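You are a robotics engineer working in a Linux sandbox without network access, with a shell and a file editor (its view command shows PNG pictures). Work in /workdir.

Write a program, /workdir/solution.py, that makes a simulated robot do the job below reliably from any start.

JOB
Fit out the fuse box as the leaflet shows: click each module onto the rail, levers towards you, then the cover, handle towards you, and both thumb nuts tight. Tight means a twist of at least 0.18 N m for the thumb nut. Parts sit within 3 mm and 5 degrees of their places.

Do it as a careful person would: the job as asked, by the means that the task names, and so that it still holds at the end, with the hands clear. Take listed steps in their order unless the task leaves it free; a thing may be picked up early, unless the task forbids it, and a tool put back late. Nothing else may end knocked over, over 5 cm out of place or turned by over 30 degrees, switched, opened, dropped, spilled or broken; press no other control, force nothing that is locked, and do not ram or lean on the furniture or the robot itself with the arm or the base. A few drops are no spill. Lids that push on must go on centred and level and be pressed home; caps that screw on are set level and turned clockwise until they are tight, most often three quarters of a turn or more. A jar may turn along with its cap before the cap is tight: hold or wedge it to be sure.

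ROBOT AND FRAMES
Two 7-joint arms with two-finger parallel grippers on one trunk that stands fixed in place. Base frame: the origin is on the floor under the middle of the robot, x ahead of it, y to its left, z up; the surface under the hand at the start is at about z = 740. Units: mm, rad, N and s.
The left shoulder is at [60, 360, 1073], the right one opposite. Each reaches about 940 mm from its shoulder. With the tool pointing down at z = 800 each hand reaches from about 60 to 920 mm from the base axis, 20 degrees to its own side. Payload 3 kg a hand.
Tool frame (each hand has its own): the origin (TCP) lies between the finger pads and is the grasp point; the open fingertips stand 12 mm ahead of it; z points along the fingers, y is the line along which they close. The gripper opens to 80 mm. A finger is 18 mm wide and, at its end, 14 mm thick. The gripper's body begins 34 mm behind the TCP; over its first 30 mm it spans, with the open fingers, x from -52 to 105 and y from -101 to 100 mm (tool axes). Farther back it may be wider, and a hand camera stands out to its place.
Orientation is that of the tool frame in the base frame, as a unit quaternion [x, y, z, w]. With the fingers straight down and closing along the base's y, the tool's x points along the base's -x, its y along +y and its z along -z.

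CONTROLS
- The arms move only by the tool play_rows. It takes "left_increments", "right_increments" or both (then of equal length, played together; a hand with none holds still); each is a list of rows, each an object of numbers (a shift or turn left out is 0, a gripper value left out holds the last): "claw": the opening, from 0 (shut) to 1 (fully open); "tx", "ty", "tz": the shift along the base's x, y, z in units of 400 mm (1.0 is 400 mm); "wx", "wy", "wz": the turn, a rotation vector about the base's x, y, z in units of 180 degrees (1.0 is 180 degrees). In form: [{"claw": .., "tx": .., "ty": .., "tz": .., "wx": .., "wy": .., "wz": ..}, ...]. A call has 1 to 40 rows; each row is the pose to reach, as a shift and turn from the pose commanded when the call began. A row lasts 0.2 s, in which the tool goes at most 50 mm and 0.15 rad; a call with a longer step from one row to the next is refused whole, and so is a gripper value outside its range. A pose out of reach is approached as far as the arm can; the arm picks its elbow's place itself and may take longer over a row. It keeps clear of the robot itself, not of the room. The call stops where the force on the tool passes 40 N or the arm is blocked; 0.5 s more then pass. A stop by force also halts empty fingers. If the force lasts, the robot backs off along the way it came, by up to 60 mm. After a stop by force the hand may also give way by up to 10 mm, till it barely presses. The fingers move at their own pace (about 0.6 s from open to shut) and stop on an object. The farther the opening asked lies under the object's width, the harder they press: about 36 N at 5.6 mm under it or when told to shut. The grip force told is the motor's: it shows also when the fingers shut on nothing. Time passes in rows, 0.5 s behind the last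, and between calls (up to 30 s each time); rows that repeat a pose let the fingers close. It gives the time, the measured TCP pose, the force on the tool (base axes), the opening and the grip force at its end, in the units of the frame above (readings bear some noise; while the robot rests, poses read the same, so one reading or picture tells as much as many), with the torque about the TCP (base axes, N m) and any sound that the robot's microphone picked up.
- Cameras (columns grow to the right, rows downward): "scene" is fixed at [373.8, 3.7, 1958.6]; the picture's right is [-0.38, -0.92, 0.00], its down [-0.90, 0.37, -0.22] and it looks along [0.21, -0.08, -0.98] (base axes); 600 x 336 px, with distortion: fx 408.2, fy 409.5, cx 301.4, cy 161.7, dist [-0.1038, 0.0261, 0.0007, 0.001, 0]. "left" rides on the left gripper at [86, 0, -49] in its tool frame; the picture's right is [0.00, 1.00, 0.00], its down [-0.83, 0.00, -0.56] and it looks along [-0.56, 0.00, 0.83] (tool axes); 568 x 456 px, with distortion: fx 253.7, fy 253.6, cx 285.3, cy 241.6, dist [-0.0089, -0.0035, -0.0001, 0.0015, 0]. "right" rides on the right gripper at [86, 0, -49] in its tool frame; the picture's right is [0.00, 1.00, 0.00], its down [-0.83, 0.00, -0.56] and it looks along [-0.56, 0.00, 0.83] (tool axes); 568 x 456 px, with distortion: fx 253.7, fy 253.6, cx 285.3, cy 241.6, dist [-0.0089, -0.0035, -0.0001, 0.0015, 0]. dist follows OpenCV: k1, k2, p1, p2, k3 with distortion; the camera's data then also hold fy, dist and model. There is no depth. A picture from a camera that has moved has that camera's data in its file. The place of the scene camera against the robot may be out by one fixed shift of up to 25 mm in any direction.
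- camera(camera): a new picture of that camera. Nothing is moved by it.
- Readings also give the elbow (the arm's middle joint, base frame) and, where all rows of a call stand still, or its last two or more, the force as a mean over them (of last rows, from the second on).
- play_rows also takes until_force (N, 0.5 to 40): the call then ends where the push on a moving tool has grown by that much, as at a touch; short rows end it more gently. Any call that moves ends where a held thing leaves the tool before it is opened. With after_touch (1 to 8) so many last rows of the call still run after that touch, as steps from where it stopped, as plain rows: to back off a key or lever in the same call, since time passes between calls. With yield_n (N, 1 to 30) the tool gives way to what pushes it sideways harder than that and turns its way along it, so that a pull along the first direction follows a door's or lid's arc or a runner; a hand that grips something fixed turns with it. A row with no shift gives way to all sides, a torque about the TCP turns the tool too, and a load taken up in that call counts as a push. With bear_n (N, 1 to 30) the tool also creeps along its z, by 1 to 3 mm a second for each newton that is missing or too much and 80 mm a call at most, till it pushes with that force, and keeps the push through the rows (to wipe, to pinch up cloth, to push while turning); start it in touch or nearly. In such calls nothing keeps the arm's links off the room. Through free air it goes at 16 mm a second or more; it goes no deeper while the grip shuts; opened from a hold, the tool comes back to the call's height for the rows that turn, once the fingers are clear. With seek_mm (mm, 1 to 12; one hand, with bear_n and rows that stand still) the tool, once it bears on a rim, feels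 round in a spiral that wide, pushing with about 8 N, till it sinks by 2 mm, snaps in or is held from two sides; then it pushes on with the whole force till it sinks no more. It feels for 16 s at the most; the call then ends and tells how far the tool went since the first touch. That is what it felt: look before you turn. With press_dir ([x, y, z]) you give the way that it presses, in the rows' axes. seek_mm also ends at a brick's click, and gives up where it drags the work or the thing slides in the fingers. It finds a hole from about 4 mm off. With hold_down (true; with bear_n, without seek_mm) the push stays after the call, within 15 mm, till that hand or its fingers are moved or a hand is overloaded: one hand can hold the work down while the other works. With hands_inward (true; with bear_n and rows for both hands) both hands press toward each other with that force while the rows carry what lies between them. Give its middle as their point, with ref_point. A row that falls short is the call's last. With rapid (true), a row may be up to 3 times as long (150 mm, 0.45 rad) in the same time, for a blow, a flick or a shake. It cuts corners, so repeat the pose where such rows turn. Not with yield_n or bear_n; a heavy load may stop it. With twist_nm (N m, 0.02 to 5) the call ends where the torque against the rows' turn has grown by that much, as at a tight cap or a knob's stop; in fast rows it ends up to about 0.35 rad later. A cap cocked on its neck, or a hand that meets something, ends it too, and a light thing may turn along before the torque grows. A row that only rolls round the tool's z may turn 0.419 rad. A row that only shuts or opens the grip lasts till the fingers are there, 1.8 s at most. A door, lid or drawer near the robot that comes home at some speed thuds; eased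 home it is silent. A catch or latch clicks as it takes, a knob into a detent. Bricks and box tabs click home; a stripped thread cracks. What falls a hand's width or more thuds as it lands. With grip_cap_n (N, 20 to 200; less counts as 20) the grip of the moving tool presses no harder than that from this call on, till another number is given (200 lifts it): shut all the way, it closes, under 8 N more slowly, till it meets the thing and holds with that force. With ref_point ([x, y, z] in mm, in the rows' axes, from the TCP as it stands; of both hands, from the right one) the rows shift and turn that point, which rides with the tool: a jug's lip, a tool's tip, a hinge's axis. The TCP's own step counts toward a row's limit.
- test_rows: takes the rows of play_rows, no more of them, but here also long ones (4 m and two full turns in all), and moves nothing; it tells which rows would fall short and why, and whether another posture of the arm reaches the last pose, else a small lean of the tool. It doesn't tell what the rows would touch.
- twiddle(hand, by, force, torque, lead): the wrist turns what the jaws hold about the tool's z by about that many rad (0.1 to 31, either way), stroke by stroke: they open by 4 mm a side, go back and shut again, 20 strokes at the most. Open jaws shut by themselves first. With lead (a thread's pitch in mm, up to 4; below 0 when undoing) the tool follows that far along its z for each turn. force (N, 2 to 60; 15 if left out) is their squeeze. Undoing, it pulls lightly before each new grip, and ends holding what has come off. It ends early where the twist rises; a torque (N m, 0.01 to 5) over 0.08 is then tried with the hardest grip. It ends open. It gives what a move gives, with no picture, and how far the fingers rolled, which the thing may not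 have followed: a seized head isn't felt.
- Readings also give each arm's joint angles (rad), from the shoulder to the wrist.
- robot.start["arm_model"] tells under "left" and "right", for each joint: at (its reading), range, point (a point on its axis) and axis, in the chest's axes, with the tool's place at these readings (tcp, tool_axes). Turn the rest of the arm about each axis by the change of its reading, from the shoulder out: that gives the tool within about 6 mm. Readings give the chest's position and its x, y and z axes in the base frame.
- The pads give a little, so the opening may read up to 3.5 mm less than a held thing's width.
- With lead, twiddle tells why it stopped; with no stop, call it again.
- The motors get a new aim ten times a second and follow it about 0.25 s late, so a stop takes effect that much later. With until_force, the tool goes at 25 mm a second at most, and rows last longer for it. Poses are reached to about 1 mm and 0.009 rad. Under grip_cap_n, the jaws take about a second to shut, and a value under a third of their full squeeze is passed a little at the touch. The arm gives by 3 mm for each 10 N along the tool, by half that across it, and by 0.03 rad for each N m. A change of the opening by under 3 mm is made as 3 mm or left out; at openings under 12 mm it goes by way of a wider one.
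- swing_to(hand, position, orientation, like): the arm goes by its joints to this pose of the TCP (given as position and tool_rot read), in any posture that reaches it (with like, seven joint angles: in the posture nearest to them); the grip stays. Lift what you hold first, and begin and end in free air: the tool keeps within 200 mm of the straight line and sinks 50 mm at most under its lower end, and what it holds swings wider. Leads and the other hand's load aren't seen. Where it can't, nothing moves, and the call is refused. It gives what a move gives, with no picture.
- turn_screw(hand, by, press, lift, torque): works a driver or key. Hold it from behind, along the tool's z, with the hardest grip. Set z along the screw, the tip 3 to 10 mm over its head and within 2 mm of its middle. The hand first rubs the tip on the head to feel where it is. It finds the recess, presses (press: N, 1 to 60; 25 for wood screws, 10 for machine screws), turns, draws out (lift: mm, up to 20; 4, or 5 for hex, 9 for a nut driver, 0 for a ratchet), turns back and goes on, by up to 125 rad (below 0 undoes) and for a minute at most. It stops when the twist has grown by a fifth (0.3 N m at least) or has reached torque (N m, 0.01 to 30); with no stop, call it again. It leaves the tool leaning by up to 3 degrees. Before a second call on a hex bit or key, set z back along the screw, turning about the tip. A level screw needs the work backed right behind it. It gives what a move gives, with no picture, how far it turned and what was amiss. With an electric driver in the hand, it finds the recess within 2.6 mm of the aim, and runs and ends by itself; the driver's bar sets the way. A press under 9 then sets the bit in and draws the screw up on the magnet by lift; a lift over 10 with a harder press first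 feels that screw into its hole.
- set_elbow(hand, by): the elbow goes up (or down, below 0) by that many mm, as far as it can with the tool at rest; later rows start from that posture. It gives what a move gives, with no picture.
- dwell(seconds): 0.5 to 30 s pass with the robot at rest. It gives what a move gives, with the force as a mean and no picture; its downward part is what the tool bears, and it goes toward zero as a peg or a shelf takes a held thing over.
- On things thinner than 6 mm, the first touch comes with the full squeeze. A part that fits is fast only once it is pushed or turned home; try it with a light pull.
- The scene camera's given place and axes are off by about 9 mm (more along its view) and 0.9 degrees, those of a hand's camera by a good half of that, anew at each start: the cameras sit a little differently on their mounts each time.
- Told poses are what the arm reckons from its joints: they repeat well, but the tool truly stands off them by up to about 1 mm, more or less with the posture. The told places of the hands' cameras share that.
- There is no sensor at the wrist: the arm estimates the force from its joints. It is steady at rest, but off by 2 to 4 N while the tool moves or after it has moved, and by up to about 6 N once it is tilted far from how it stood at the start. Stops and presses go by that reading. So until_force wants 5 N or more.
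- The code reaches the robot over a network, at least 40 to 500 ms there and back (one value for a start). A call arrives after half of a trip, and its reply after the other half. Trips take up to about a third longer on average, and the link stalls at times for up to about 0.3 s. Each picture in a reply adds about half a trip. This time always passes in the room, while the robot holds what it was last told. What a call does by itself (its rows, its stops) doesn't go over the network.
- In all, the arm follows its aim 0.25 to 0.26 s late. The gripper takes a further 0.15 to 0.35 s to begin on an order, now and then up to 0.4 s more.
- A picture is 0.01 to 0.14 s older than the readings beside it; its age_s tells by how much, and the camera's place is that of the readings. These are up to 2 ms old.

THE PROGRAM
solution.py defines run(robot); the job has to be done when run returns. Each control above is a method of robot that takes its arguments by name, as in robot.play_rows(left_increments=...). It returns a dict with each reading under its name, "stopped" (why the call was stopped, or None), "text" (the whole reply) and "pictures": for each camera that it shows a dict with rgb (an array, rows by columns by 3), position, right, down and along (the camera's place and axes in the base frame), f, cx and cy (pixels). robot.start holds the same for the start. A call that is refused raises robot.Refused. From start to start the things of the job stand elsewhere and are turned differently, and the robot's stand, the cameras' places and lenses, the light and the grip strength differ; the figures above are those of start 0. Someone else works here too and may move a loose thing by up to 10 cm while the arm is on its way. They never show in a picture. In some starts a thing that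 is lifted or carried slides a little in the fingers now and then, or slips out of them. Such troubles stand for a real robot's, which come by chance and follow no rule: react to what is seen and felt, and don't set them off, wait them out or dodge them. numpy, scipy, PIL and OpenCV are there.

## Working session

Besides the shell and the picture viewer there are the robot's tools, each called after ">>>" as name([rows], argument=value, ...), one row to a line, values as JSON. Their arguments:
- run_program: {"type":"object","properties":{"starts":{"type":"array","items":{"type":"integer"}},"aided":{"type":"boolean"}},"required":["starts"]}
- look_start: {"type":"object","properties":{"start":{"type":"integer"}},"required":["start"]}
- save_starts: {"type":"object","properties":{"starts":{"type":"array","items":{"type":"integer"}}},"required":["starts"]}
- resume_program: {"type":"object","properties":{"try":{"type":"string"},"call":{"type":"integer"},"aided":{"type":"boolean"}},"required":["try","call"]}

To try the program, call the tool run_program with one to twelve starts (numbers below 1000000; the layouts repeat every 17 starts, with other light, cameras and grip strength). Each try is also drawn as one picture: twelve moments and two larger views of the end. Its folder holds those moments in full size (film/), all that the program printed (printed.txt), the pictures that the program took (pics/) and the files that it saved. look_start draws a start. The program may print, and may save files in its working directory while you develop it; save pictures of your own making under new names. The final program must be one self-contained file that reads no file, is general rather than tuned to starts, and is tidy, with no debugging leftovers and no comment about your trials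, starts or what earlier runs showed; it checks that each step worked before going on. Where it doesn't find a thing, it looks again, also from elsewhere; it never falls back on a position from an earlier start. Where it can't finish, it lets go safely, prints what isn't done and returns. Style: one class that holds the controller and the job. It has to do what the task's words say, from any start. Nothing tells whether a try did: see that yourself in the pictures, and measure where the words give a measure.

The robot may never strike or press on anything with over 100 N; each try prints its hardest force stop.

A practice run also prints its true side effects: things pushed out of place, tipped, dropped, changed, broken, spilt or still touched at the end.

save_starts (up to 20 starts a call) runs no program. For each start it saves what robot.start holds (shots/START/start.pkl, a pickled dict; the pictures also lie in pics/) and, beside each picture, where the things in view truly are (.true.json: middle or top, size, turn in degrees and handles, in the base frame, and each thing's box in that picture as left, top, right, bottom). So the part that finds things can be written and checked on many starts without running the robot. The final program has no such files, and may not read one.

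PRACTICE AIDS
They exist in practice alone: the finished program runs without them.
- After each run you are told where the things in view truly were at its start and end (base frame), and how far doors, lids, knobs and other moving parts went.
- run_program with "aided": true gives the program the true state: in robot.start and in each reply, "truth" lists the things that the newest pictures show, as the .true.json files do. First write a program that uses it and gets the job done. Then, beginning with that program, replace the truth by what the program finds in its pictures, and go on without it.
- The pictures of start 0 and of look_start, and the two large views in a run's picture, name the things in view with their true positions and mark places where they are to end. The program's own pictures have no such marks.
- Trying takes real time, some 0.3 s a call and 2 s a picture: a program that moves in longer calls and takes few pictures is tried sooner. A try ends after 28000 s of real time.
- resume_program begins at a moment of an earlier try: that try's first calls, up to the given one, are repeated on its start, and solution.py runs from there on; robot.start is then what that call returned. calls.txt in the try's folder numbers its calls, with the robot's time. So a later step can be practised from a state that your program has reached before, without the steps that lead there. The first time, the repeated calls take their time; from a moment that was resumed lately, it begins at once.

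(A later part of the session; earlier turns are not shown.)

```bash
cd /workdir; sed -n 400,741p src/c_job.py
```

```text
        if path[0] is None:
            return []
        while before[path[0]] != start:
            path.insert(0, before[path[0]])
        ways = [(*press, cells[path[:np.cumprod(serve[path]).sum()]]) for press, serve in zip(presses, serves)]
        return sorted((way for way in ways if len(way[2])), key=lambda way: -len(way[2]))

    # ----------------------------------------------------------------------- handling

    def lies_as_noted(self, name):
        """Looks at a part from where the hand is and notes its pose anew; returns whether that is about the same."""
        noted = self.where[name]
        if not self.search(name, [self.look()], [noted], middle(name, noted), {0, round(lowest(name, noted) - TABLE)}):
            raise Setback(f"the {name} isn't where it was")
        turns = ALIKE["blank" if name in MODULES and slant(noted[:3, 2]) > 45 else name]  # a lever may be out of sight
        self.where[name] = min((self.where[name] @ turn for turn in turns), key=lambda at: misfit(name, noted, at))
        moved = misfit(name, noted, self.where[name])
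        self.unsure |= moved > 25
        return moved < 8

    def pick(self, name, grasp):
        """Closes in on a part, looking twice, and lifts it. Leaves it alone if it doesn't lie as planned."""
        self.travel(*approach(self.where[name] @ grasp.grip), claw=grasp.opening)
        self.shunned.append((self.hand, self.where[name] @ grasp.grip))  # until the part is in the fingers
        if not self.lies_as_noted(name):
            return
        self.move(self.where[name] @ grasp.grip @ pose(z=-45), step=30)
        if not self.lies_as_noted(name):
            return
        at = self.where[name] @ grasp.grip
        if self.feel_to(at @ pose(z=-35), at) > 3:
            raise Setback(f"something is in the way of the {name}")
        self.jaws(0)
        x, _, z, _, pitch, _ = offset(inv(at) @ self.tool(), np.eye(4))
        self.load = Record(**{**vars(grasp), "name": name, "grip": grasp.grip @ pose(x, 0, z, pitch=np.degrees(pitch))})
        if not self.holding():
            raise Setback(f"the fingers have missed the {name}")
        self.shunned.pop()
        if self.on_stud(name):
            self.unscrew()
        self.play(course([self.tool(), nudged(self.tool(), 30 * UP)], 8, 0.1))
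        self.move(raised(self.tool()))

    def let_go(self):
        """Opens the fingers and draws them back."""
        opening, self.load = self.load.opening, None
        self.jaws(opening)
        self.move(nudged(self.tool() @ pose(z=-45), 8 * UP), step=15)

    def set_down(self, place):
        """Stands the held part on the bench, unless it turns out to sit otherwise in the fingers."""
        name, planned = self.load.name, place @ self.load.grip
        self.travel(nudged(planned, 40 * UP), planned)
        self.measure_grip(self.look())
        at, fingers = place @ self.load.grip, hand_model(self.load.opening, berth=3)
        if misfit(name, place, planned @ inv(self.load.grip)) > 6 and underside(fingers, at) < TABLE:
            return
        self.feel_to(nudged(at, 25 * UP), nudged(at, -12 * UP), step=2.5)
        if self.tool()[2, 3] > at[2, 3] + 6:
            self.shunned.append((self.hand, at))
            raise Setback(f"something is in the way where the {name} was to stand")
        self.let_go()
        self.where[name] = place

    def lay_down(self):
        """Lowers the held part, just as it hangs, onto a free spot of the bench."""
        name = self.load.name
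        spot = max((middle(name, at) for at in self.rest_places(name)), key=lambda spot: spot[1] * SIDE[self.hand] > 0)
        self.travel(nudged(raised(self.tool()), (spot - middle(name, self.where[name])) * [1, 1, 0]))
        self.feel_to(nudged(self.tool(), (TABLE - self.tool()[2, 3]) * UP))
        self.let_go()
        self.unsure = True

    def drag(self, name):
        """Slides a part under the fingertips towards where it can be taken. Returns whether there was a way to try."""
        for hand, tool, shifts in self.drags(name)[:12]:
            stops = [raised(tool), tool, *shifted(tool, shifts)]
            if np.isinf(joints_along(self.arms[hand], stops)[1]):
                continue
            self.use(hand)
            if DEBUG: print("  drag", name, hand, tool[:3, 3], "lean", lean_of(tool), posture(hand, tool), shifts[:, :2].tolist())
            held = inv(self.where[name]) @ tool
            self.travel(*stops, claw=12)
            if self.lies_as_noted(name):
                tool = self.where[name] @ held
                self.move(nudged(tool, 20 * UP), step=30)
                self.feel_to(nudged(tool, -6 * UP), step=2.5)
                path = course(shifted(self.tool(), [0 * UP, *shifts]), 8, 0.1)
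                self.play([self.tool()] * 3 + path, bear_n=8, press_dir=[0, 0, -1])
                self.move(nudged(self.tool(), 25 * UP), step=8)
                self.move(raised(self.tool()), claw=80)
                self.where[name] = nudged(self.where[name], shifts[-1])
                self.lies_as_noted(name)
            return True
        return False

    # ------------------------------------------------------------------------ fitting

    def aim(self, turn, shift):
        """The tool pose at which the held part stands that far, in the case's axes, from its home."""
        return self.where["case"] @ pose(*shift) @ HOMES[self.load.name] @ turn @ self.load.grip

    def line_up(self, turn, shift):
        """Brings the held part to that offset from its home, measuring it and the case in one picture."""
        for _ in range(3):
            self.move(self.aim(turn, shift), step=15)
            view = self.look()
            self.measure_grip(view)
            self.measure_case(view)
            if misfit(self.load.name, self.where[self.load.name], self.aim(turn, shift) @ inv(self.load.grip)) < 4:
                return

    def has_slid(self):
        """Whether a new picture fails to show the held part where it was last measured."""
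        edges = self.match_edges(self.look(), self.load.name, 2)
        if DEBUG: print("    still", edges and round(support([edges]), 2))
        return edges is None or support([edges]) < 0.42

    def press_home(self, seat):
        """Presses the held module down in small steps, holding the hand over its seat. Returns whether it clicked."""
        strain = np.zeros(6)
        for _ in range(18):
            depth = self.tool()[2, 3] - seat[2, 3]
            target = nudged(seat, (depth - 3) * UP)
            stopped = self.play([target] * 2)
            clicked = "snap" in self.readings["text"]
            if stopped:
                return clicked
            strain += offset(target, self.tool())
            if clicked or depth > 5 and self.reading("force")[2] > 26:
                break
        if DEBUG: print("    pressed", round(self.tool()[2, 3] - seat[2, 3], 2), clicked)
        strain *= np.clip((self.reading("force")[2] + 1) / max(1.6 * -strain[2], 1), 0, 1)  # never so far as to pull
        self.play([nudged(self.tool(), -strain[:3], -strain[3:])] * 2)
        return clicked

    def click_in(self, name, turn):
        """Brings the held module down beside its neighbour, closes up to it and clicks it onto the rail."""
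        beside = [MODULES[other][0] - MODULES[name][0] for other in self.fitted]
        aside = 2.5 * (any(-40 < y < 0 for y in beside) - any(0 < y < 40 for y in beside))
        self.travel(self.aim(turn, (0, aside, 90)), self.aim(turn, (0, 0, 0)))
        for attempt, forward in enumerate((0, 0, -0.8, 0.8)):
            self.line_up(turn, (0, aside, 90))
            free = self.feel_to(self.aim(turn, (0, aside, 82)), self.aim(turn, (0, aside, 14))) < 4
            if free and (attempt > 1 or not self.has_slid()):
                self.move(self.aim(turn, (forward, 0, 12)), self.aim(turn, (forward, 0, 8)), step=3)
                if self.press_home(self.aim(turn, (forward, 0, 0))):
                    return
            self.move(nudged(self.tool(), 12 * UP), step=4)
        raise Setback(f"the {name} doesn't click in")

    def put_on(self, turn):
        """Lowers the held cover over the modules and the studs."""
        self.travel(self.aim(turn, (0, 0, 70)), self.aim(turn, (0, 0, 0)))
        for attempt in range(4):
            self.line_up(turn, (0, 0, 45))
            seat = self.aim(turn, (0, 0, 0))
            if self.feel_to(nudged(seat, 38 * UP), nudged(seat, -3 * UP), step=2.5) > 5:
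                self.play([self.tool()] * 10, bear_n=10, **({"seek_mm": 3} if attempt else {"yield_n": 2}))
            if DEBUG: print("    cover depth", round(self.tool()[2, 3] - seat[2, 3], 2))
            if self.tool()[2, 3] - seat[2, 3] < 2:
                self.play([nudged(self.tool(), 0.5 * max(self.reading("force")[2] - 2, 0) * UP)] * 2)
                return
            self.move(nudged(self.tool(), 20 * UP), step=5)
        raise Setback("the cover doesn't go on")

    def twiddle(self, turn, torque):
        """Turns the nut between the fingers by that many rad; returns why that ended early, if it did."""
        pitch = 1 if turn > 0 else -1
        stopped = self.order("twiddle", hand=self.hand, by=turn, force=15, torque=torque, lead=pitch)["stopped"]
        if DEBUG: trace_move(self, self.tool(), "twiddle")
        if self.reading("grip_width") < self.load.width / 2:
            raise Setback(f"the {self.load.name} is no longer between the fingers")
        return stopped or ""

    def on_stud(self, name):
        """Whether this is a nut that stands on its stud."""
        x, y, z = (inv(self.where["case"] @ HOMES[name]) @ self.where[name])[:3, 3]
        return name in NUTS and np.hypot(x, y) < 4 and -4 < z < 9

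    def unscrew(self):
        """Undoes the nut between the fingers until it comes off its stud."""
        for _ in range(9):
            if self.twiddle(-7, 2 * NUT_TORQUE) and self.holding():
                return
        raise Setback(f"the {self.load.name} doesn't come off its stud")

    def run_down(self):
        """Turns the nut, with the fingertips kept clear of the cover, until it is tight twice running.
        A nut that is tight within its first turns has only jammed."""
        over_stud, tight = carry(self.where["case"] @ HOMES[self.load.name], 18.5 * UP), False
        for turns in range(11):
            was_tight, tight = tight, "torque asked for" in self.twiddle(7, NUT_TORQUE)
            if tight and turns < 3:
                raise Setback(f"the {self.load.name} has jammed")
            if tight and was_tight:
                return
            self.order("play_rows", **self.rows([frame(self.tool()[:3, :3], over_stud)] * 2, self.tool()))
        raise Setback(f"the {self.load.name} doesn't get tight")

    def screw_on(self, name, turn):
        """Sets the held nut on its stud and screws it tight."""
        self.travel(self.aim(turn, (0, 0, 45)), self.aim(turn, (0, 0, 0)))
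        for attempt in range(4):
            self.line_up(turn, (0, 0, 22))
            seat = self.aim(turn, (0, 0, 0))
            self.feel_to(nudged(seat, 16 * UP), nudged(seat, 3 * UP), step=2)
            self.play([self.tool()] * 6, **({"bear_n": 10, "seek_mm": 3} if attempt > 1 else {"bear_n": 6}))
            if DEBUG: print("    nut depth", round(self.tool()[2, 3] - seat[2, 3], 2))
            if self.tool()[2, 3] - seat[2, 3] < 9:
                return self.run_down()
            self.move(nudged(self.tool(), 12 * UP), step=4)
        raise Setback(f"the {name} doesn't go onto its stud")

    def install(self, name, turn):
        """Fits the held part in the way of its kind."""
        if name in MODULES:
            self.click_in(name, turn)
        elif name in NUTS:
            self.screw_on(name, turn)
        else:
            self.put_on(turn)

    def astray(self, name, turn):
        """How far the middle of a part is from where it belongs."""
        return norm(middle(name, self.where[name]) - middle(name, self.where["case"] @ HOMES[name] @ turn))

    def inspect(self, name, turn):
        """Lets go of the part just fitted and checks in a picture that it sits in its place."""
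        self.let_go()
        view = self.look()
        self.measure_case(view)
        self.where[name] = home = self.where["case"] @ HOMES[name] @ turn
        matches = self.fit([view], {name: (home, np.eye(3), [1, 1, 0.5, 0.01, 0.01, 0.01])}, (6, 4, 3, 2))
        if DEBUG: print("    seated", name, matches and np.mean(matches[0].miss < matches[0].allowed).round(2), offset(self.where[name], home) * [1, 1, 1, 57, 57, 57])
        if not matches or np.mean(matches[0].miss < matches[0].allowed) < 0.68 or self.astray(name, turn) > 2.3:
            raise Setback(f"the {name} isn't seen in its place")

    # ------------------------------------------------------------------------ the job

    def back_off(self):
        """After a setback: gets the hand up into free air, with its load if it still has one."""
        for _ in range(3):
            if self.load and not self.holding():
                self.load = None
            back = self.tool() if self.load else self.tool() @ pose(z=-40)
            try:
                return self.move(back, raised(back), step=15)
            except Setback as trouble:
                print(f"Setback: {trouble}.")

    def bring(self, name, only_aside=False):
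        """Takes a part home, leg by leg, or only out of the way. Returns whether that is done."""
        direct, setbacks, drags = not only_aside, 0, 0
        installed = None  # the turn with which the part has just been fitted
        for _ in range(30):
            if setbacks > 7 or self.readings["time_s"] > TIME_LIMIT:
                break
            try:
                known = not self.unsure and {"case", name} <= set(self.where)
                if not (known or self.load or self.survey(["case", name])):
                    return False
                if installed is not None and self.astray(name, installed) < 2.6:
                    self.fitted[name] = HOMES[name] @ installed
                    self.note_fitted()
                    return True
                leg, installed = self.route(name, direct), None
                if leg is None and self.load:
                    self.lay_down()
                elif leg is None:
                    drags += 1
                    if drags > 6 or not self.drag(name):
                        return False
                elif not self.load:
                    self.use(leg.hand)
                    self.pick(name, leg.grasp)
                elif leg.turn is not None:
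                    self.install(name, leg.turn)
                    installed = leg.turn
                    self.inspect(name, installed)
                else:
                    self.set_down(leg.place)
                    if only_aside and not self.load:
                        return True
                    direct = direct or not self.load
            except Setback as trouble:
                print(f"Setback: {trouble}.")
                self.back_off()
                self.unsure, setbacks, direct = True, setbacks + 1, not (self.load or only_aside)
        return False

    def fit_part(self, name):
        """Brings a part home; where there is no way to it, clears away loose parts that lie close by."""
        cleared = set()
        while not self.bring(name):
            self.unsure = True
            if self.load or name not in self.where:
                return False
            gaps = {other: self.room(MODELS[name], self.where[name], [other])[0]
                    for other in self.loose(name) if other not in cleared}
            if min(gaps.values(), default=np.inf) > 80:
                return False
            nearest = min(gaps, key=gaps.get)
            cleared.add(nearest)
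            if not self.bring(nearest, only_aside=True) and self.load:
                return False
        return True

    def persist(self, step):
        """Takes a step again after a setback, three times at the most."""
        for _ in range(3):
            try:
                return step()
            except Setback as trouble:
                print(f"Setback: {trouble}.")
                self.back_off()

    def begin(self):
        """Gets the hands out of each other's way and looks for all the parts."""
        for hand in SIDE:
            self.use(hand)
        self.survey(["case", *HOMES])

    def finish(self):
        """Puts down what is still held and takes the hand clear."""
        if self.load:
            self.lay_down()
        self.park()

    def run(self):
        self.persist(self.begin)
        for name in HOMES:
            if DEBUG: print("==", name, self.readings["time_s"])
            if not (self.fit_part(name) or self.fit_part(name)):
                break
        self.persist(self.finish)
        missing = [name for name in HOMES if name not in self.fitted]
        print(f"Not fitted: {', '.join(missing)}." if missing else "The fuse box is fitted out.")


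def run(robot):
    FuseBoxJob(robot).run()
```

```bash
cd /workdir; cat src/b_vision.py
```

```text
# ---------------------------------------------------------------------------- pictures

def project(lens, points):
    """Pixels (column, row) of points given in the camera's frame."""
    depth = np.maximum(points[..., 2], 1.0)
    x, y = points[..., 0] / depth, points[..., 1] / depth
    k1, k2, p1, p2 = (float(k) for k in lens["dist"][:4])
    square = np.minimum(x * x + y * y, 4)
    gain = 1 + (k1 + k2 * square) * square
    return np.stack([lens["f"] * (x * gain + 2 * p1 * x * y + p2 * (square + 2 * x * x)) + lens["cx"],
                     lens["fy"] * (y * gain + 2 * p2 * x * y + p1 * (square + 2 * y * y)) + lens["cy"]], -1)


def coarse_rays(lens):
    """The rays, in the camera's frame, of every second pixel of every second row."""
    pixels = np.mgrid[:len(lens["rgb"]):2, :len(lens["rgb"][0]):2][::-1].reshape(2, -1).T.astype(float)
    matrix = np.array([[lens["f"], 0, lens["cx"]], [0, lens["fy"], lens["cy"]], [0, 0, 1]])
    flat = cv2.undistortPoints(pixels[:, None].copy(), matrix, np.array(lens["dist"], float))[:, 0]
    return np.c_[flat, np.ones(len(flat))]


def coarse_index(view, points):
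    """Which of those coarse pixels show these points of the camera's frame, and whether any does."""
    rows, columns = view.image[::2, ::2].shape[:2]
    u, v = np.moveaxis(np.rint(project(view.lens, points) / 2).astype(int), -1, 0)
    inside = (u >= 0) & (u < columns) & (v >= 0) & (v < rows) & (points[..., 2] > 20)
    return (v * columns + u) * inside, inside


def likeness(view, bench_colour):
    """How well each coarse pixel goes with each colour of the palette, from 0 to 1."""
    balance = 115 * np.array([0.82, 1, 0.87]) / bench_colour
    red, green, blue = np.log((view.image[::2, ::2].reshape(-1, 3) * balance + 8) / 123).T
    light = np.maximum(np.maximum(red, green), blue)
    out = []
    for a, a_span, b, b_span, darkest, brightest in PALETTE.values():
        hue = ((red - green - a) / a_span) ** 2 + ((blue - green - b) / b_span) ** 2
        hue = hue / (1 + 6 * np.maximum(-0.7 - light, 0) * (brightest < 0))  # the darkest pixels have no sure hue
        out.append(1 / (1 + hue ** 2) / (1 + np.exp(6 * np.maximum(darkest - light, light - brightest))))
    return np.array(out, np.float32)


def edge_maps(image):
    """For eight directions: how plain an edge across that direction lies within two pixels, from 0 to 1."""
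    gain = np.sqrt(30 / (cv2.blur(image.mean(2), (7, 7)) + 15))
    dx, dy = (cv2.Sobel(image, cv2.CV_32F, *order) / 4 for order in ((1, 0), (0, 1)))
    slopes = np.array([norm(dx * np.cos(way) + dy * np.sin(way), axis=2) * gain for way in np.arange(8) * np.pi / 8])
    plain = (np.clip(slopes / 10 - 0.3, 0, 1) * (slopes > 0.9 * slopes.max(0))).astype(np.float32)
    return np.array([cv2.GaussianBlur(cv2.dilate(each, np.ones((3, 3))), (0, 0), 0.8) for each in plain])


def support(matches):
    """The share of a model's plainly visible edges that the pictures bear out."""
    hits = sum(np.sum(m.bold * (m.miss < m.allowed)) for m in matches)
    return hits / (sum(np.sum(m.bold) for m in matches) + 4)


def lowest(name, at):
    return underside(MODELS[name], at) if name != "leaflet" else at[2, 3]


def middle(name, at):
    return carry(at, MODELS[name].middle)


def levelled(at):
    """The pose with the axis that is nearest to upright made quite upright."""
    axis = at[:3, np.abs(at[2, :3]).argmax()]
    spin = np.cross(axis * np.sign(axis[2]), UP)
    return nudged(at, 0, spin * np.arcsin(norm(spin)) / (norm(spin) + 1e-12))


class FuseBoxJob:
    def __init__(self, robot):
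        self.robot = robot
        self.readings = robot.start
        self.arms = {hand: arm_of(robot.start, hand) for hand in SIDE}
        self.random = np.random.default_rng(0)
        self.where = {}  # thing: its pose
        self.mount = {}  # hand: its camera's pose against the TCP and the camera's told axes
        self.bench_colour = {}  # hand: the bench as its camera shows it
        self.bench = None  # outline of the bench top
        self.hand = None  # the hand at work; the other one waits aside
        self.load = None  # what that hand holds, and how
        self.fitted = {}  # part that is in its place: its pose against the case
        self.shunned = []  # hands and tool poses that didn't work out
        self.unsure = False  # whether a setback may have shifted things since the last survey

    # ------------------------------------------------------------------------- seeing

    def view_of(self, hand, picture, readings):
        axes = Rotation.from_matrix(np.c_[picture["right"], picture["down"], picture["along"]]).as_matrix()
        tool = frame(Rotation.from_quat(readings[hand + "_tool_rot"]).as_matrix(), readings[hand + "_position"])
        self.mount.setdefault(hand, frame(np.eye(3), (picture["position"] - tool[:3, 3]) @ axes))
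        image = cv2.GaussianBlur(np.asarray(picture["rgb"], np.float32), (0, 0), 0.6)
        return Record(hand=hand, lens=picture, image=image, tool=tool, told=frame(axes, tool[:3, 3]), wobble=np.eye(4),
                      fingers=hand_model(float(readings[hand + "_grip_width"]), 1.5), rays=None, colours=None)

    def eye(self, view):
        """The pose of the camera that took a view."""
        return view.told @ self.mount[view.hand] @ view.wobble

    def in_sight(self, view, points):
        """The share of these points that lie within a view's picture."""
        return coarse_index(view, carry(inv(self.eye(view)), points))[1].mean()

    def trace(self, view, rays):
        """What rays from a view's camera meet: distance in ray lengths, colour (-1: the hand) and face."""
        eye = self.eye(view)
        reach = (TABLE - 2 - eye[2, 3]) / np.minimum(rays @ eye[2, :3], -1e-3)
        colour, face = np.zeros(len(rays), int), np.zeros(len(rays), int)
        for name, at in list(self.where.items()) + [(None, view.tool)]:
            local = inv(at) @ eye
            which, far, tint, side = cast(MODELS[name] if name else view.fingers, local[:3, 3], rays @ local[:3, :3].T)
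            nearer = far < reach[which]
            which = which[nearer]
            reach[which], colour[which], face[which] = far[nearer], tint[nearer] if name else -1, side[nearer]
        return reach, colour, face

    def room(self, model, at, names, shifts=((0, 0, 0),)):
        """The least gap between a model and the things named, up to 100, for each of these shifts of the model."""
        shifts = np.asarray(shifts, float)
        least = np.full(len(shifts), 100.0)
        for name in names:
            other, other_at = MODELS[name], self.where[name]
            apart = norm(carry(at, model.middle) + shifts - middle(name, other_at), axis=1)
            near = apart - model.radius - other.radius < least
            if near.any():
                least[near] = np.minimum(least[near], gap(model, at, other, other_at, shifts[near]))
        return least

    def on_bench(self, points, margin=0.0):
        """Whether points lie over the bench top, at least this far from its edge."""
        along = np.roll(self.bench, -1, 0) - self.bench
        inward = along[:, ::-1] * [-1, 1] / norm(along, axis=1)[:, None]
        return (np.asarray(points)[..., :2] @ inward.T - (self.bench * inward).sum(1) > margin).all(-1)

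    def learn_bench(self, views):
        """Takes the bench's colour in each camera, and its outline, from the first views."""
        cells = np.mgrid[150:1300:10, -1100:1100:10, TABLE:TABLE + 1][..., 0].transpose(1, 2, 0)
        ahead = (np.abs(cells[..., 0] - 600) < 250) & (np.abs(cells[..., 1]) < 500)
        shown = [coarse_index(view, carry(inv(self.eye(view)), cells)) for view in views]
        for hand in SIDE:
            pixels = np.vstack([view.image[::2, ::2].reshape(-1, 3)[index[inside & ahead]]
                                for view, (index, inside) in zip(views, shown) if view.hand == hand])
            tint = np.log(pixels + 8) @ [-1, 2, -1]
            low, high = np.percentile(tint, (60, 90))
            self.bench_colour[hand] = np.median(pixels[(tint > low) & (tint < high)], 0)
        votes = sum((likeness(view, self.bench_colour[view.hand])[0][index] - 0.4) * inside
                    for view, (index, inside) in zip(views, shown))
        top = cv2.morphologyEx((votes > 0.2).astype(np.uint8), cv2.MORPH_OPEN, np.ones((5, 5), np.uint8))
        hull = cv2.convexHull(cells[top > 0][:, :2].astype(np.float32))
        self.bench = cv2.approxPolyDP(hull, 8, True)[:, 0].astype(float)

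    def match_edges(self, view, name, span):
        """Pairs a thing's visible edges with the nearest edges of the picture, up to span pixels off."""
        points, tangents = MODELS[name].edges
        local = inv(self.eye(view)) @ self.where[name]
        seen = carry(local, points)
        pixels = project(view.lens, seen)
        along = project(view.lens, carry(local, points + tangents)) - pixels
        scale = seen[:, 2] / view.lens["f"]
        keep = np.flatnonzero((scale > 0.1) & (norm(along, axis=1) * scale > 0.25) & (pixels > 6).all(1)
                              & (pixels < np.array(view.image.shape[1::-1]) - 7).all(1))
        if len(keep) < 5:
            return None
        along = along / (norm(along, axis=1)[:, None] + 1e-9)
        across = along[:, ::-1] * [-1, 1]
        beside = np.c_[across * scale[:, None], np.zeros(len(seen))][keep]
        rays = seen[keep] + np.array([-2.2, -0.4, 0.4, 2.2])[:, None, None] * beside
        reach, colour, face = (a.reshape(4, -1) for a in self.trace(view, rays.reshape(-1, 3)))
        surface = colour * 3 + face
        clean = ((np.abs(reach[1:3].min(0) - 1) * norm(seen[keep], axis=1) < 2.5) & (colour >= 0).all(0)
                 & (surface[0] == surface[1]) & (surface[1] != surface[2]) & (surface[2] == surface[3]))
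        keep, bold = keep[clean], (colour[1] != colour[2])[clean]
        if not len(keep):
            return None
        pixels, along, across = pixels[keep], along[keep], across[keep]
        steps = np.arange(-span - 1.25, span + 1.3, 0.25)
        line = pixels[:, None] + steps[:, None] * across[:, None]
        profile = sum(cv2.remap(view.image, (line + k * along[:, None]).astype(np.float32), None, cv2.INTER_LINEAR,
                                borderMode=cv2.BORDER_REPLICATE) for k in (-1, 0, 1)) / 3
        slope = norm(profile[:, 8:] - profile[:, :-8], axis=2) * np.sqrt(30 / (profile.mean((1, 2)) + 15))[:, None]
        before, at, after, steps = slope[:, :-2], slope[:, 1:-1], slope[:, 2:], steps[5:-5]
        merit = ((at >= before) & (at > after) & (at > 4)) * np.minimum(at, 25) * np.exp(-(steps / span) ** 2)
        best = np.arange(len(keep)), merit.argmax(1)
        bend = np.minimum(before[best] - 2 * at[best] + after[best], -1e-6)
        miss = steps[best[1]] + np.clip((before[best] - after[best]) / bend / 8, -0.25, 0.25)
        weight = (merit[best] > 0) * np.minimum(at[best], 20) / 20
        return Record(view=view, name=name, points=points[keep], target=pixels + miss[:, None] * across,
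                      across=across, weight=weight, bold=bold, miss=np.where(weight > 0, np.abs(miss), np.inf),
                      allowed=0.8 + 0.3 / scale[keep])

    def adjust(self, matches, priors, scale):
        """Least squares on edge matches, in which misses of well over scale pixels count for little.

        priors maps what is free to (expected pose, axes, six deviations along and about them): a thing
        by its name, a camera's mount by its hand, and the arm's own error in one view by that view's id."""
        slots = {key: slice(6 * i, 6 * i + 6) for i, key in enumerate(priors)}
        views = {id(m.view): m.view for m in matches}
        for _ in range(4):
            normal, gradient = np.zeros((6 * len(slots),) * 2), np.zeros(6 * len(slots))
            for m in matches:
                eye, at = self.eye(m.view), self.where[m.name]
                seen = carry(inv(eye) @ at, m.points)
                error = ((project(m.view.lens, seen) - m.target) * m.across).sum(1)
                pull = np.c_[m.across, -(m.across * seen[:, :2]).sum(1) / seen[:, 2]] * (m.view.lens["f"] / seen[:, 2:])
                push = pull @ eye[:3, :3].T
                by_camera = -np.c_[pull, np.cross(seen, pull)]
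                by_thing = np.c_[push, np.cross(m.points @ at[:3, :3].T, push)]
                blocks = [(slots[key], rows) for key, rows in
                          ((m.name, by_thing), (m.view.hand, by_camera), (id(m.view), by_camera)) if key in slots]
                weight = m.weight ** 2 / (1 + (error / scale) ** 2)
                for a, rows in blocks:
                    gradient[a] += rows.T @ (weight * error)
                    for b, columns in blocks:
                        normal[a, b] += (rows.T * weight) @ columns
            current = {**self.where, **self.mount, **{key: view.wobble for key, view in views.items()}}
            for key, (expected, axes, deviations) in priors.items():
                root = np.kron(np.eye(2), axes.T) / np.array(deviations)[:, None]
                normal[slots[key], slots[key]] += root.T @ root
                gradient[slots[key]] += root.T @ root @ offset(current.get(key, expected), expected)
            step = -np.linalg.solve(normal, gradient)
            for key, slot in slots.items():
                moved = nudged(current.get(key, np.eye(4)), step[slot][:3], step[slot][3:])
                if key in views:
                    views[key].wobble = moved
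                elif key in SIDE:
                    self.mount[key] = moved
                elif key in MODELS:
                    self.where[key] = moved

    def fit(self, views, priors, spans=(4, 3, 2)):
        """Fits whatever priors name to the edges in these views; returns the last matches."""
        for span in spans:
            matches = [m for view in views for name in priors if name in MODELS
                       for m in [self.match_edges(view, name, span)] if m]
            self.adjust(matches, priors, span / 4)
        return matches

    def loosely(self, name):
        """The prior of a thing that may lie in any way."""
        return self.where[name], np.eye(3), [5, 5, 5, 0.15, 0.15, 0.15]

    def resting(self, name, slack=0.1):
        """The prior of a thing that may have shifted, but lies as level and as high as it did."""
        return self.where[name], np.eye(3), [5, 5, slack, slack / 50, slack / 50, 0.15]

    def evidence(self, view):
        """What each colour would explain of a view beyond the things known, and how far off those are."""
        if view.rays is None:
            view.rays, view.colours = coarse_rays(view.lens), likeness(view, self.bench_colour[view.hand])
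        eye = self.eye(view)
        reach, colour, _ = self.trace(view, view.rays)
        beyond = (colour == 0) & ~self.on_bench(carry(eye, view.rays * reach[:, None]), 8)
        known = np.where(beyond, view.colours.max(0), view.colours[colour, np.arange(len(colour))])
        return Record(view=view, gain=2 * (view.colours - np.maximum(known, 0.5)), reach=reach.astype(np.float32))

    def appeal(self, name, poses, evidence, count):
        """How much of a thing's skin, at each of these poses, the pictures' colours speak for."""
        points, normals, colours = (a[:count] for a in MODELS[name].skin)
        total, shown = np.zeros(len(poses)), np.full(len(poses), 0.5)
        points, normals = points.astype(np.float32), normals.astype(np.float32)
        for each in evidence:
            local = (inv(self.eye(each.view)) @ poses).astype(np.float32)
            some = np.flatnonzero(coarse_index(each.view, local[:, :3, :3] @ MODELS[name].middle + local[:, :3, 3])[1]
                                  | (name not in MODULES))
            axes, origin = local[some, :3, :3], local[some, :3, 3]
            seen = points @ axes.transpose(0, 2, 1) + origin[:, None]
            facing = -(np.einsum("nij,ni->nj", axes, origin) @ normals.T + (normals * points).sum(1))
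            index, inside = coarse_index(each.view, seen)
            distance = norm(axes @ MODELS[name].middle + origin, axis=1)
            trust = np.minimum(1, (300 / distance) ** 2)
            weight = np.maximum(facing, 0) * inside * (trust / distance)[:, None]
            total[some] += (weight * (seen[..., 2] < each.reach[index] + 4) * each.gain[colours, index]).sum(1)
            shown[some] += inside.mean(1) * trust
        return total / shown / (norm(normals, axis=1).sum() / 4)

    def polish(self, name, at, evidence, spread):
        """Climbs from a pose to where the colours fit best, by random trials that narrow down."""
        centred = frame(np.eye(3), MODELS[name].middle)
        for narrowing in 0.82 ** np.arange(9):
            steps = self.random.normal(size=(90, 6)) * spread * narrowing
            poses = np.repeat((at @ centred)[None], len(steps), 0)
            poses[:, :3, :3] = Rotation.from_rotvec(steps[:, 3:]).as_matrix() @ at[:3, :3]
            poses[:, :3, 3] += steps[:, :3]
            best = steps[np.argsort(-self.appeal(name, poses @ inv(centred), evidence, 400))[:8]].mean(0)
            at = nudged(at @ centred, best[:3], best[3:]) @ inv(centred)
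        return at

    def proposals(self, name, evidence, near, levels, rests):
        """Rough poses of a thing, the likeliest first, each unlike the ones before it."""
        model = MODELS[name]
        cells = np.mgrid[200:1200:7, -1000:1000:7].reshape(2, -1).T
        cells = cells[self.on_bench(cells) & (True if near is None else norm(cells - near[:2], axis=1) < 220)]
        turns = np.array([pose(yaw=yaw) for yaw in range(0, 360, 40 if name in NUTS else 15)])
        starts, gains = [], []
        for rest, level in itertools.product(rests, levels):
            height = TABLE + level - lowest(name, rest) + carry(rest, model.anchor)[2]
            spots = np.c_[cells, np.full(len(cells), height)]
            total, shown = 0, 0.5
            for each in evidence:
                seen = carry(inv(self.eye(each.view)), spots)
                index, inside = coarse_index(each.view, seen)
                inside &= seen[:, 2] < each.reach[index] + 15
                total, shown = total + inside * np.maximum(each.gain[model.anchor_colour, index], -0.5), shown + inside
            gain = total / shown
            for i in np.argsort(-gain)[:900]:
                starts.append(frame(rest[:3, :3], spots[i] - carry(rest, model.anchor)))
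                gains.append(gain[i])
        likely = np.flatnonzero(np.array(gains) > 0.5 * max(gains, default=0))
        if not len(likely):
            return
        starts = np.array(starts)[self.random.permutation(likely)[:900]]
        anchors = starts[:, :3, :3] @ model.anchor + starts[:, :3, 3]
        poses = np.repeat(starts[:, None], len(turns), 1)
        poses[..., :3, :3] = turns[:, :3, :3] @ poses[..., :3, :3]
        poses[..., :3, 3] = anchors[:, None] - poses[..., :3, :3] @ model.anchor
        poses = poses.reshape(-1, 4, 4)
        for count, kept in ((40, 1500), (400, 400)):
            poses = poses[np.argsort(-self.appeal(name, poses, evidence, count))[:kept]]
        taken = []
        while len(poses):
            yield poses[0]
            taken.append(middle(name, poses[0]))
            places = poses[:, :3] @ np.r_[model.middle, 1]
            along, _, upright = (poses[:, :3, :3] * poses[0, :3, :3]).sum(1).T
            turned = (upright < 0.8) | (name not in NUTS) & ((np.abs(along) if name in MODULES else along) < 0.8)
            crowded = (norm(places[:, None] - taken, axis=2) < 45).sum(1) >= 4
            poses = poses[(turned | (norm(places - taken[-1], axis=1) > 20)) & ~crowded]

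    def settle(self, name, views):
        """Fits a thing freely; if it then lies nearly flat, fits it as lying quite flat. Returns the support."""
        if name not in HOMES:
            at, spans = self.where[name], (20, 20, 12, 6, 3, 2) if name == "leaflet" else (6, 4, 3, 2)
            self.where[name] = pose(*at[:2, 3], TABLE, heading(at[:3, 0])) @ MODELS[name].rests[0]
            return support(self.fit(views, {name: self.resting(name)}, spans))
        matches = self.fit(views, {name: self.loosely(name)}, (4, 3, 2, 2))
        flat = levelled(self.where[name])
        if norm(offset(flat, self.where[name])[3:]) < (1.0 if name in NUTS else 0.045):
            height = lowest(name, flat) - TABLE
            self.where[name] = nudged(flat, -height * UP * (abs(height) < 3))
            matches = self.fit(views, {name: self.resting(name, 0.1 if abs(height) < 3 else 0.3)}, (2, 2))
        return support(matches)

    def mistaken(self, name, at, evidence):
        """Whether a part at this pose would lie inside something or in the air, or looks more like another one."""
        room = {other: self.room(MODELS[name], at, [other])[0] for other in self.where}
        inside = any(room[other] < -6 for other in room if other != "holder")
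        afloat = lowest(name, at) > TABLE + 8 and min(room.values(), default=np.inf) > 4
        rivals = [other for other in MODULES if name in MODULES and other not in (name, "blank", *self.where)
                  and MODULES[other][1] == MODULES[name][1]]
        own, *theirs = (self.appeal(each, at[None], evidence, 2000)[0] for each in (name, *rivals))
        return inside or afloat or max(theirs, default=own) > own + 0.1

    def judge(self, name, evidence):
        """Settles a thing as it is noted, and keeps it or its reverse: a module's lever is told by
        its colour, and the collar of a nut that lies on its side by its edges."""
        views = [each.view for each in evidence]
        edges, at = self.settle(name, views), self.where[name]
        if name in MODULES and name != "blank":
            if self.appeal(name, np.array([at, at @ pose(yaw=180)]), evidence, 2000).argmax():
                self.where[name] = at @ pose(yaw=180)
                edges, at = self.settle(name, views), self.where[name]
        elif name in NUTS and abs(at[2, 2]) < 0.5 and len(views) > 1:
            self.where[name] = at @ pose(z=21, roll=180)
            edges, at = max((edges, at), (self.settle(name, views), self.where[name]), key=lambda way: way[0])
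        del self.where[name]
        mistaken = name in HOMES and self.mistaken(name, at, evidence)
        return Record(at=at, edges=edges, colours=self.appeal(name, at[None], evidence, 2000)[0], mistaken=mistaken)

    def hints(self, name):
        """Poses of a thing that follow from other things: modules in their pockets, a nut on its stud,
        and the holder round the modules that stand in it."""
        if name in MODULES and "holder" in self.where:
            return [self.where["holder"] @ pose(*MODULES[name][2], 6)]
        if name in NUTS and "cover" in self.fitted:
            return [self.where["cover"] @ pose(0, NUTS[name], 12)]
        if name != "holder":
            return []
        standing = [other for other in MODULES if other in self.where and slant(self.where[other][:3, 2]) < 5
                    and abs(self.where[other][2, 3] - TABLE - 6) < 3]
        guesses = [levelled(self.where[other]) @ inv(pose(*MODULES[other][2])) for other in standing[:3]]
        return [nudged(at, (TABLE - at[2, 3]) * UP) for at in guesses]

    def candidates(self, name, evidence, near, levels, hints):
        """Yields judged poses of a thing: first the hints, then what the colours suggest."""
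        model = MODELS[name]
        tilt = 0.1 if name in MODULES else 0.0
        spin = 0.3 if name in NUTS else 0.12
        spread = [7, 7, 30 * tilt, tilt, tilt, spin] if name != "leaflet" else [10, 40, 0, 0, 0, 0.05]
        groups = [] if not levels else [model.rests[:1], model.rests[1:]] if name in NUTS else [model.rests]
        proposed = (at for rests in groups
                    for at in itertools.islice(self.proposals(name, evidence, near, levels, rests), 8))
        for count, rough in enumerate(itertools.chain(hints, proposed)):
            corners = carry(rough, model.corners)
            close = sorted(evidence, key=lambda each: norm(self.eye(each.view)[:3, 3] - corners.mean(0)))
            close = [each for each in close if self.in_sight(each.view, corners) > 0.3][:6]
            self.where[name] = rough if count < len(hints) else self.polish(name, rough, close, spread)
            yield self.judge(name, close)

    def search(self, name, views, hints=(), near=None, levels=(0,)):
        """Looks for a thing in these views: at the hinted poses, then resting at these heights over the bench,
        anywhere or near a point. Notes its pose and returns whether it is there."""
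        self.where.pop(name, None)
        hints = [*hints, *self.hints(name)]
        least_edges = 0.68 if name in NUTS else 0.2 if name == "holder" else 0.55
        evidence = [self.evidence(view) for view in views]
        best, merit = None, least_edges + 0.15
        for count, each in enumerate(self.candidates(name, evidence, near, levels, hints)):
            if DEBUG > 1: f = each; print("      cand", name, round(f.edges, 2), round(f.colours, 2), f.mistaken, f.at[:3, 3], f.at[2, :3], round(heading(f.at[:3, 0])))
            hinted = count < len(hints)
            score = each.edges + each.colours / 2 + 0.05 * hinted
            least_colours = 1.5 * (0.8 - each.edges) if name in NUTS else 0.02
            coloured = each.colours > (-0.3 if hinted and each.edges > 0.75 else least_colours)
            if coloured and not each.mistaken and each.edges > least_edges and score > merit:
                best, merit = each, score
            if best and best.edges > 0.7 and merit > 0.9 and count != len(hints):
                break
        if best:
            if DEBUG: print("    found", name, round(best.edges, 2), round(best.colours, 2), best.at[:3, 3].round(1), best.at[2, :3].round(2), round(heading(best.at[:3, 0])), "of", count + 1)
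            self.where[name] = best.at
        return bool(best)

    def calibrate(self, views):
        """Finds the case in each view by itself, then the camera mounts with which all views agree."""
        evidence = [self.evidence(view) for view in views]
        rough = next(self.proposals("case", evidence, None, (0,), MODELS["case"].rests), None)
        if rough is None:
            return False
        rough = self.polish("case", rough, evidence, [8, 8, 0, 0, 0, 0.1])
        matches = []
        for each in evidence:
            if self.in_sight(each.view, carry(rough, MODELS["case"].corners)) > 0.4:
                self.where["case"] = self.polish("case", rough, [each], [6, 6, 5, 0, 0, 0.02])
                prior = self.where["case"], np.eye(3), [5, 5, 5, 0.01, 0.01, 0.05]
                own = self.fit([each.view], {"case": prior}, (6, 4, 3, 2))
                if DEBUG: print("   cal", each.view.hand, round(support(own), 2), self.where["case"][:3, 3])
                matches += own if support(own) > 0.6 else []
        self.where["case"] = rough
        priors = {"case": self.resting("case"), **self.mount_priors()}
        for scale in (30, 3, 1):
            self.adjust(matches, priors, scale)
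        matches = self.fit(views, priors, (3, 2))
        if all(support([m for m in matches if m.view.hand == hand]) > 0.55 for hand in SIDE):
            return True
        del self.where["case"]
        return False

    def mount_priors(self):
        return {hand: (at, np.eye(3), [10, 10, 10, 0.02, 0.02, 0.02]) for hand, at in self.mount.items()}

    def refine_mounts(self, views):
        """Fits the mounts once more, together with all that is known and each view's small error of the arm."""
        priors = {name: self.resting(name, 0.05 if abs(lowest(name, at) - TABLE) < 0.5 else 1.0)
                  for name, at in self.where.items() if name in (*MODULES, "case", "cover")}
        priors.update({id(view): (np.eye(4), np.eye(3), [0.08] * 3 + [0.0002] * 3) for view in views})
        self.fit(views, {**priors, **self.mount_priors()}, (3, 2, 2))
```

```bash
cd /workdir; sed -n 1,140p src/c_job.py; cat src/debug.py; cat /tmp/exp1.py
```

```text
    def look(self):
        picture = self.order("camera", camera=self.hand)["pictures"][self.hand]
        view = self.view_of(self.hand, picture, self.readings)
        if DEBUG: dump(self, view)
        return view

    def tour(self, variation):
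        """Views of the whole bench from both hands, taken up to this far from the usual stations."""
        views = []
        for hand in sorted(SIDE, key=lambda hand: hand != self.hand):
            self.use(hand)
            for x, y, z, yaw, lean in STATIONS[hand]:
                dx, dy, dz = self.random.uniform(-variation, variation, 3)
                self.travel(pose(x - abs(dx), y + dy, z - abs(dz), yaw, 180 + lean), claw=80)
                views.append(self.look())
        return views

    def note_fitted(self):
        self.where.update({name: self.where["case"] @ at for name, at in self.fitted.items()})

    def find_case(self, views):
        """Looks for the case as it is now, with all that has been fitted in it; returns whether it is there."""
        noted = [self.where["case"]] if "case" in self.where else []
        self.where = {name: at for name, at in self.where.items() if name not in ("case", *self.fitted)}
        MODELS["assembly"] = assembly_model(self.fitted) if self.fitted else MODELS["case"]
        if not self.search("assembly", views, noted):
            return False
        self.where["case"] = self.where.pop("assembly")
        self.note_fitted()
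        return True

    def identify(self, views, levels):
        """Keeps what still lies where it was noted and searches these views for all the rest:
        first what is large or colourful, then the pockets of the holder, last what is plain."""
        if not self.find_case(views):
            return
        for name in [name for name in self.where if name not in ("case", *self.fitted)]:
            self.search(name, views, [self.where[name]], levels=())
        holder_known = "holder" in self.where
        for name in ("leaflet", "holder", "cover", "purple", "blue", "orange", "yellow", "green", "red"):
            if name not in self.where:
                self.search(name, views, levels=levels if name in HOMES else (0,))
        if not holder_known:
            self.search("holder", views)
        for heights in ((), levels):
            for name in ("red", "grey", *HOMES):
                if name not in self.where:
                    self.search(name, views, levels=heights)

    def survey(self, needed):
        """Looks the bench over, again and from elsewhere until the needed things are found."""
        for attempt in range(3):
            views = self.tour(30 * attempt)
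            first = self.bench is None
            if first:
                self.learn_bench(views)
                if not self.calibrate(views):
                    self.bench, self.mount = None, {}
                    continue
            for levels in ((0,), (6, 20, 35), (50, 68, 85)):
                self.identify(views, levels)
                if first and levels == (0,):
                    self.refine_mounts(views)
                if self.where.keys() >= set(needed):
                    self.unsure = False
                    return True
            if attempt == 0:  # one part may have been taken for another
                self.where = {name: at for name, at in self.where.items() if name in (*self.fitted, "case", "leaflet")}
        return False

    def slides(self, view):
        """Poses to which the held part may have slid and swung along the pads, as the picture's edges suggest."""
        name, held = self.load.name, inv(self.load.grip)
        ridges, last_pixel = edge_maps(view.image), np.array(view.image.shape[1::-1]) - 1
        shifts = np.mgrid[-12:12.1:1.2, :1, -5:20:1.2].reshape(3, -1).T
        to_camera = inv(self.eye(view)) @ view.tool
        swing = 110 / norm(carry(held, MODELS[name].corners), axis=1).max()
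        found = []
        for pitch in swing * np.arange(-13, 14):
            self.where[name] = view.tool @ pose(pitch=pitch) @ held
            edges = self.match_edges(view, name, 2)
            if edges:
                seen = carry(to_camera, carry(pose(pitch=pitch) @ held, edges.points) + shifts[:, None])
                u, v = np.clip(np.rint(project(view.lens, seen)), 0, last_pixel).astype(int).T
                ways = np.rint(np.arctan2(*edges.across.T[::-1]) / np.pi * len(ridges)).astype(int) % len(ridges)
                scores = (ridges[ways[:, None], v, u] - 0.4).sum(0)
                found += [(scores[i], np.r_[shifts[i], pitch / swing]) for i in np.argsort(-scores)[:12]]
        picks = []
        for _, slide in sorted(found, key=lambda each: -each[0]):
            if len(picks) < 10 and all(norm(slide - other) > 3 for other in picks):
                picks.append(slide)
        return [view.tool @ pose(*slide[:3], pitch=slide[3] * swing) @ held for slide in picks]

    def measure_grip(self, view):
        """Finds how the held part sits in the fingers. A slide has to fit clearly better than none."""
        name, axes = self.load.name, view.tool[:3, :3]
        expected, trials = self.where[name], []
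        for count, rough in enumerate([expected, expected, *self.slides(view)]):
            slack = 2 if count else 0.4
            self.where[name] = rough
            self.fit([view], {name: (rough, axes, [slack, 0.4, slack, 0.005, slack / 40, 0.005])}, (5, 3, 2))
            edges = self.match_edges(view, name, 2)
            if edges:
                score = np.sum(np.exp(-edges.miss ** 2) - 0.25) - 5 * np.log1p(misfit(name, expected, self.where[name]))
                trials.append((score, support([edges]), self.where[name]))
        score, edges, self.where[name] = max(trials, key=lambda trial: trial[0], default=(0, 0, expected))
        if DEBUG: print("    grip", name, round(edges, 2), [round(t[0]) for t in trials], offset(inv(view.tool) @ self.where[name], inv(view.tool) @ expected) * [1, 1, 1, 57, 57, 57])
        if edges < 0.35:
            self.where[name] = expected
            raise Setback(f"the {name} isn't seen in the fingers")
        self.load.grip = inv(self.where[name]) @ view.tool

    def measure_case(self, view):
        """Finds the case, by its own edges and those of the modules on its rail, as this very view shows it."""
        expected = self.where["case"]
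        prior = levelled(nudged(expected, (TABLE - expected[2, 3]) * UP)), np.eye(3), [1, 1, 0.5, 0.001, 0.001, 0.004]
        pieces = {"case": np.eye(4), **{name: at for name, at in self.fitted.items() if name in MODULES}}
        for span in (4, 3, 2):
            matches = [m for name in pieces for m in [self.match_edges(view, name, span)] if m]
            for m in matches:
                m.name, m.points = "case", carry(pieces[m.name], m.points)
            self.adjust(matches, {"case": prior}, span / 4)
            self.note_fitted()
        if DEBUG: print("    case", round(support(matches), 2), sum(m.bold.sum() for m in matches), self.where["case"][:3, 3], round(heading(self.where["case"][:3, 0]), 2))
        if support(matches) < (0.3 if "cover" in self.fitted else 0.5):
            self.where["case"] = expected
            self.note_fitted()
            raise Setback("the case isn't where it was")

    # ------------------------------------------------------------------------- moving

    def order(self, control, **arguments):
        """Calls one of the robot's controls and keeps its readings. A refusal counts as a stop."""
        try:
            reply = getattr(self.robot, control)(**arguments)
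        except self.robot.Refused as refusal:
            reply = {**self.robot.dwell(seconds=0.5), "stopped": str(refusal)}
        self.readings = {**self.readings, **reply}
        if self.load:


DEBUG = 1
TIME_LIMIT = 2400
import pickle as _pickle, time as _time
np.set_printoptions(precision=2, suppress=True, linewidth=200)
_n = [0]


def dump(job, view):
    _n[0] += 1
    lens = {k: v for k, v in view.lens.items() if k != "rgb"}
    png = cv2.imencode(".png", np.asarray(view.lens["rgb"]))[1]
    state = {k: v for k, v in job.readings.items() if k.startswith(("left", "right", "time"))}
    _pickle.dump(dict(lens=lens, png=png, hand=view.hand, state=state, where=dict(job.where), mount=dict(job.mount), bench=job.bench,
                      bench_colour=job.bench_colour, load=job.load and dict(vars(job.load)), fitted=dict(job.fitted), truth=job.readings.get("truth")),
                 open(f"v{_n[0]:03d}.pkl", "wb"))
    print(f"  [v{_n[0]:03d}]", view.hand, view.tool[:3, 3], "t", job.readings["time_s"], "cpu", round(_time.process_time()))


def trace_move(job, target, options):
    r = job.readings
    extra = [l[:160] for l in r["text"].split("\n") if not l.startswith(("left_", "right_", "chest", "time_s", "truth", "stops so far", "left joints", "right joints"))]
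    miss = offset(job.tool(), target) * [1, 1, 1, 57.3, 57.3, 57.3]
    print("      >", job.hand[0], target[:3, 3].round(1), "miss", miss.round(1), "F", job.reading("force"), "w", job.reading("grip_width"), options or "", *extra)


def trace_plan(job, name, chain, places, holds, tools, cost, count):
    print("  plan", name, "weighed", count, "cpu", round(_time.process_time()))
    for place, hold in chain:
        hand, g = holds[hold]
        t = tools[place, hold]
        print("     ", place, hand, "part", places[place][:3, 3].round(), places[place][2, :3].round(1), "grip", g.grip[:3, 3].round(1), "w", g.width, "lean", round(float(lean_of(t))),
              "yaw", round(heading(t[:3, 1]) - 90), "posture", np.round(posture(hand, t)), "cost", round(cost[place, hold], 2))


class Exp(FuseBoxJob):
    def truth(self, tag):
        self.order("camera", camera=self.hand)
        t = self.readings.get("truth")
        t = t.get("things") if isinstance(t, dict) else t
        print("  TRUTH", tag, [(x["name"][-5:], x["centre"], x["yaw"], x["tilt"]) for x in t or [] if "nut" in x["name"] or "fuse" in x["name"]],
              "tool", self.tool()[:3, 3], "yaw", round(heading(self.tool()[:3, 0]), 1), "M", self.reading("moment"), "j7", self.reading("joint angles")[6])

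    def twiddle(self, turn, torque):
        out = super().twiddle(turn, torque)
        self.truth("twiddle")
        return out

    def screw_on(self, name, turn):
        self.travel(self.aim(turn, (0, 0, 45)), self.aim(turn, (0, 0, 0)))
        trials = [(0, 0), (2, 0), (-3, 0), (0, 2.5), (1.2, -1.2), (0, 0)] if name == "first nut" else [(0, 0)]
        for dx, dy in trials:
            self.line_up(turn, (0, 0, 22))
            seat = self.aim(turn, (0, 0, 0)) @ pose(dx, dy)
            self.feel_to(nudged(seat, 16 * UP), nudged(seat, 3 * UP), step=2)
            self.play([self.tool()] * 6, bear_n=6)
            print("    TRIAL", dx, dy, "depth", round(self.tool()[2, 3] - seat[2, 3], 2))
            self.truth("bear")
            t0 = self.readings["time_s"]
            self.play([self.tool()] * 6, bear_n=10, seek_mm=4)
            print("    SEEK depth", round(self.tool()[2, 3] - seat[2, 3], 2), "off", (inv(self.aim(turn, (0, 0, 0))) @ self.tool())[:2, 3], "took", round(self.readings["time_s"] - t0, 1))
            self.truth("seek")
            if len(trials) > 1 and (dx, dy) is not trials[-1]:
                trials_left = True
            self.count = getattr(self, "count", 0) + 1
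            if self.count < 6:
                self.move(nudged(self.tool(), 12 * UP), step=4)
        if name == "first nut":
            self.run_down()
            for _ in range(2):
                self.twiddle(3, NUT_TORQUE)
            self.twiddle(-0.5, 0.18)
        else:
            self.twiddle(4, NUT_TORQUE)
            raise SystemError("done")

    def run(self):
        self.persist(self.begin)
        self.fit_part("cover")
        self.fit_part("first nut")
        name = "second nut"
        leg = self.route(name, True)
        self.use(leg.hand)
        self.pick(name, leg.grasp)
        spot = max((middle(name, at) for at in self.rest_places(name)), key=lambda spot: spot[1] * SIDE[self.hand] > 0)
        tools = np.array([pose(spot[0], spot[1], 768, yaw, 180 + lean) for yaw in range(0, 360, 20) for lean in (-62, 62)])
        cost = effort(self.hand, tools) + tightness(underside(hand_model(40), tools) - TABLE) + [tightness(self.room(hand_model(40), t, self.others(name))[0] - 5) for t in tools]
        self.travel(tools[cost.argmin()])
        self.let_go()
        self.unsure = True
        print("== LYING", self.readings["time_s"])
        try:
            print(self.fit_part(name))
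        except SystemError:
            print("done")


def run(robot):
    Exp(robot).run()
```

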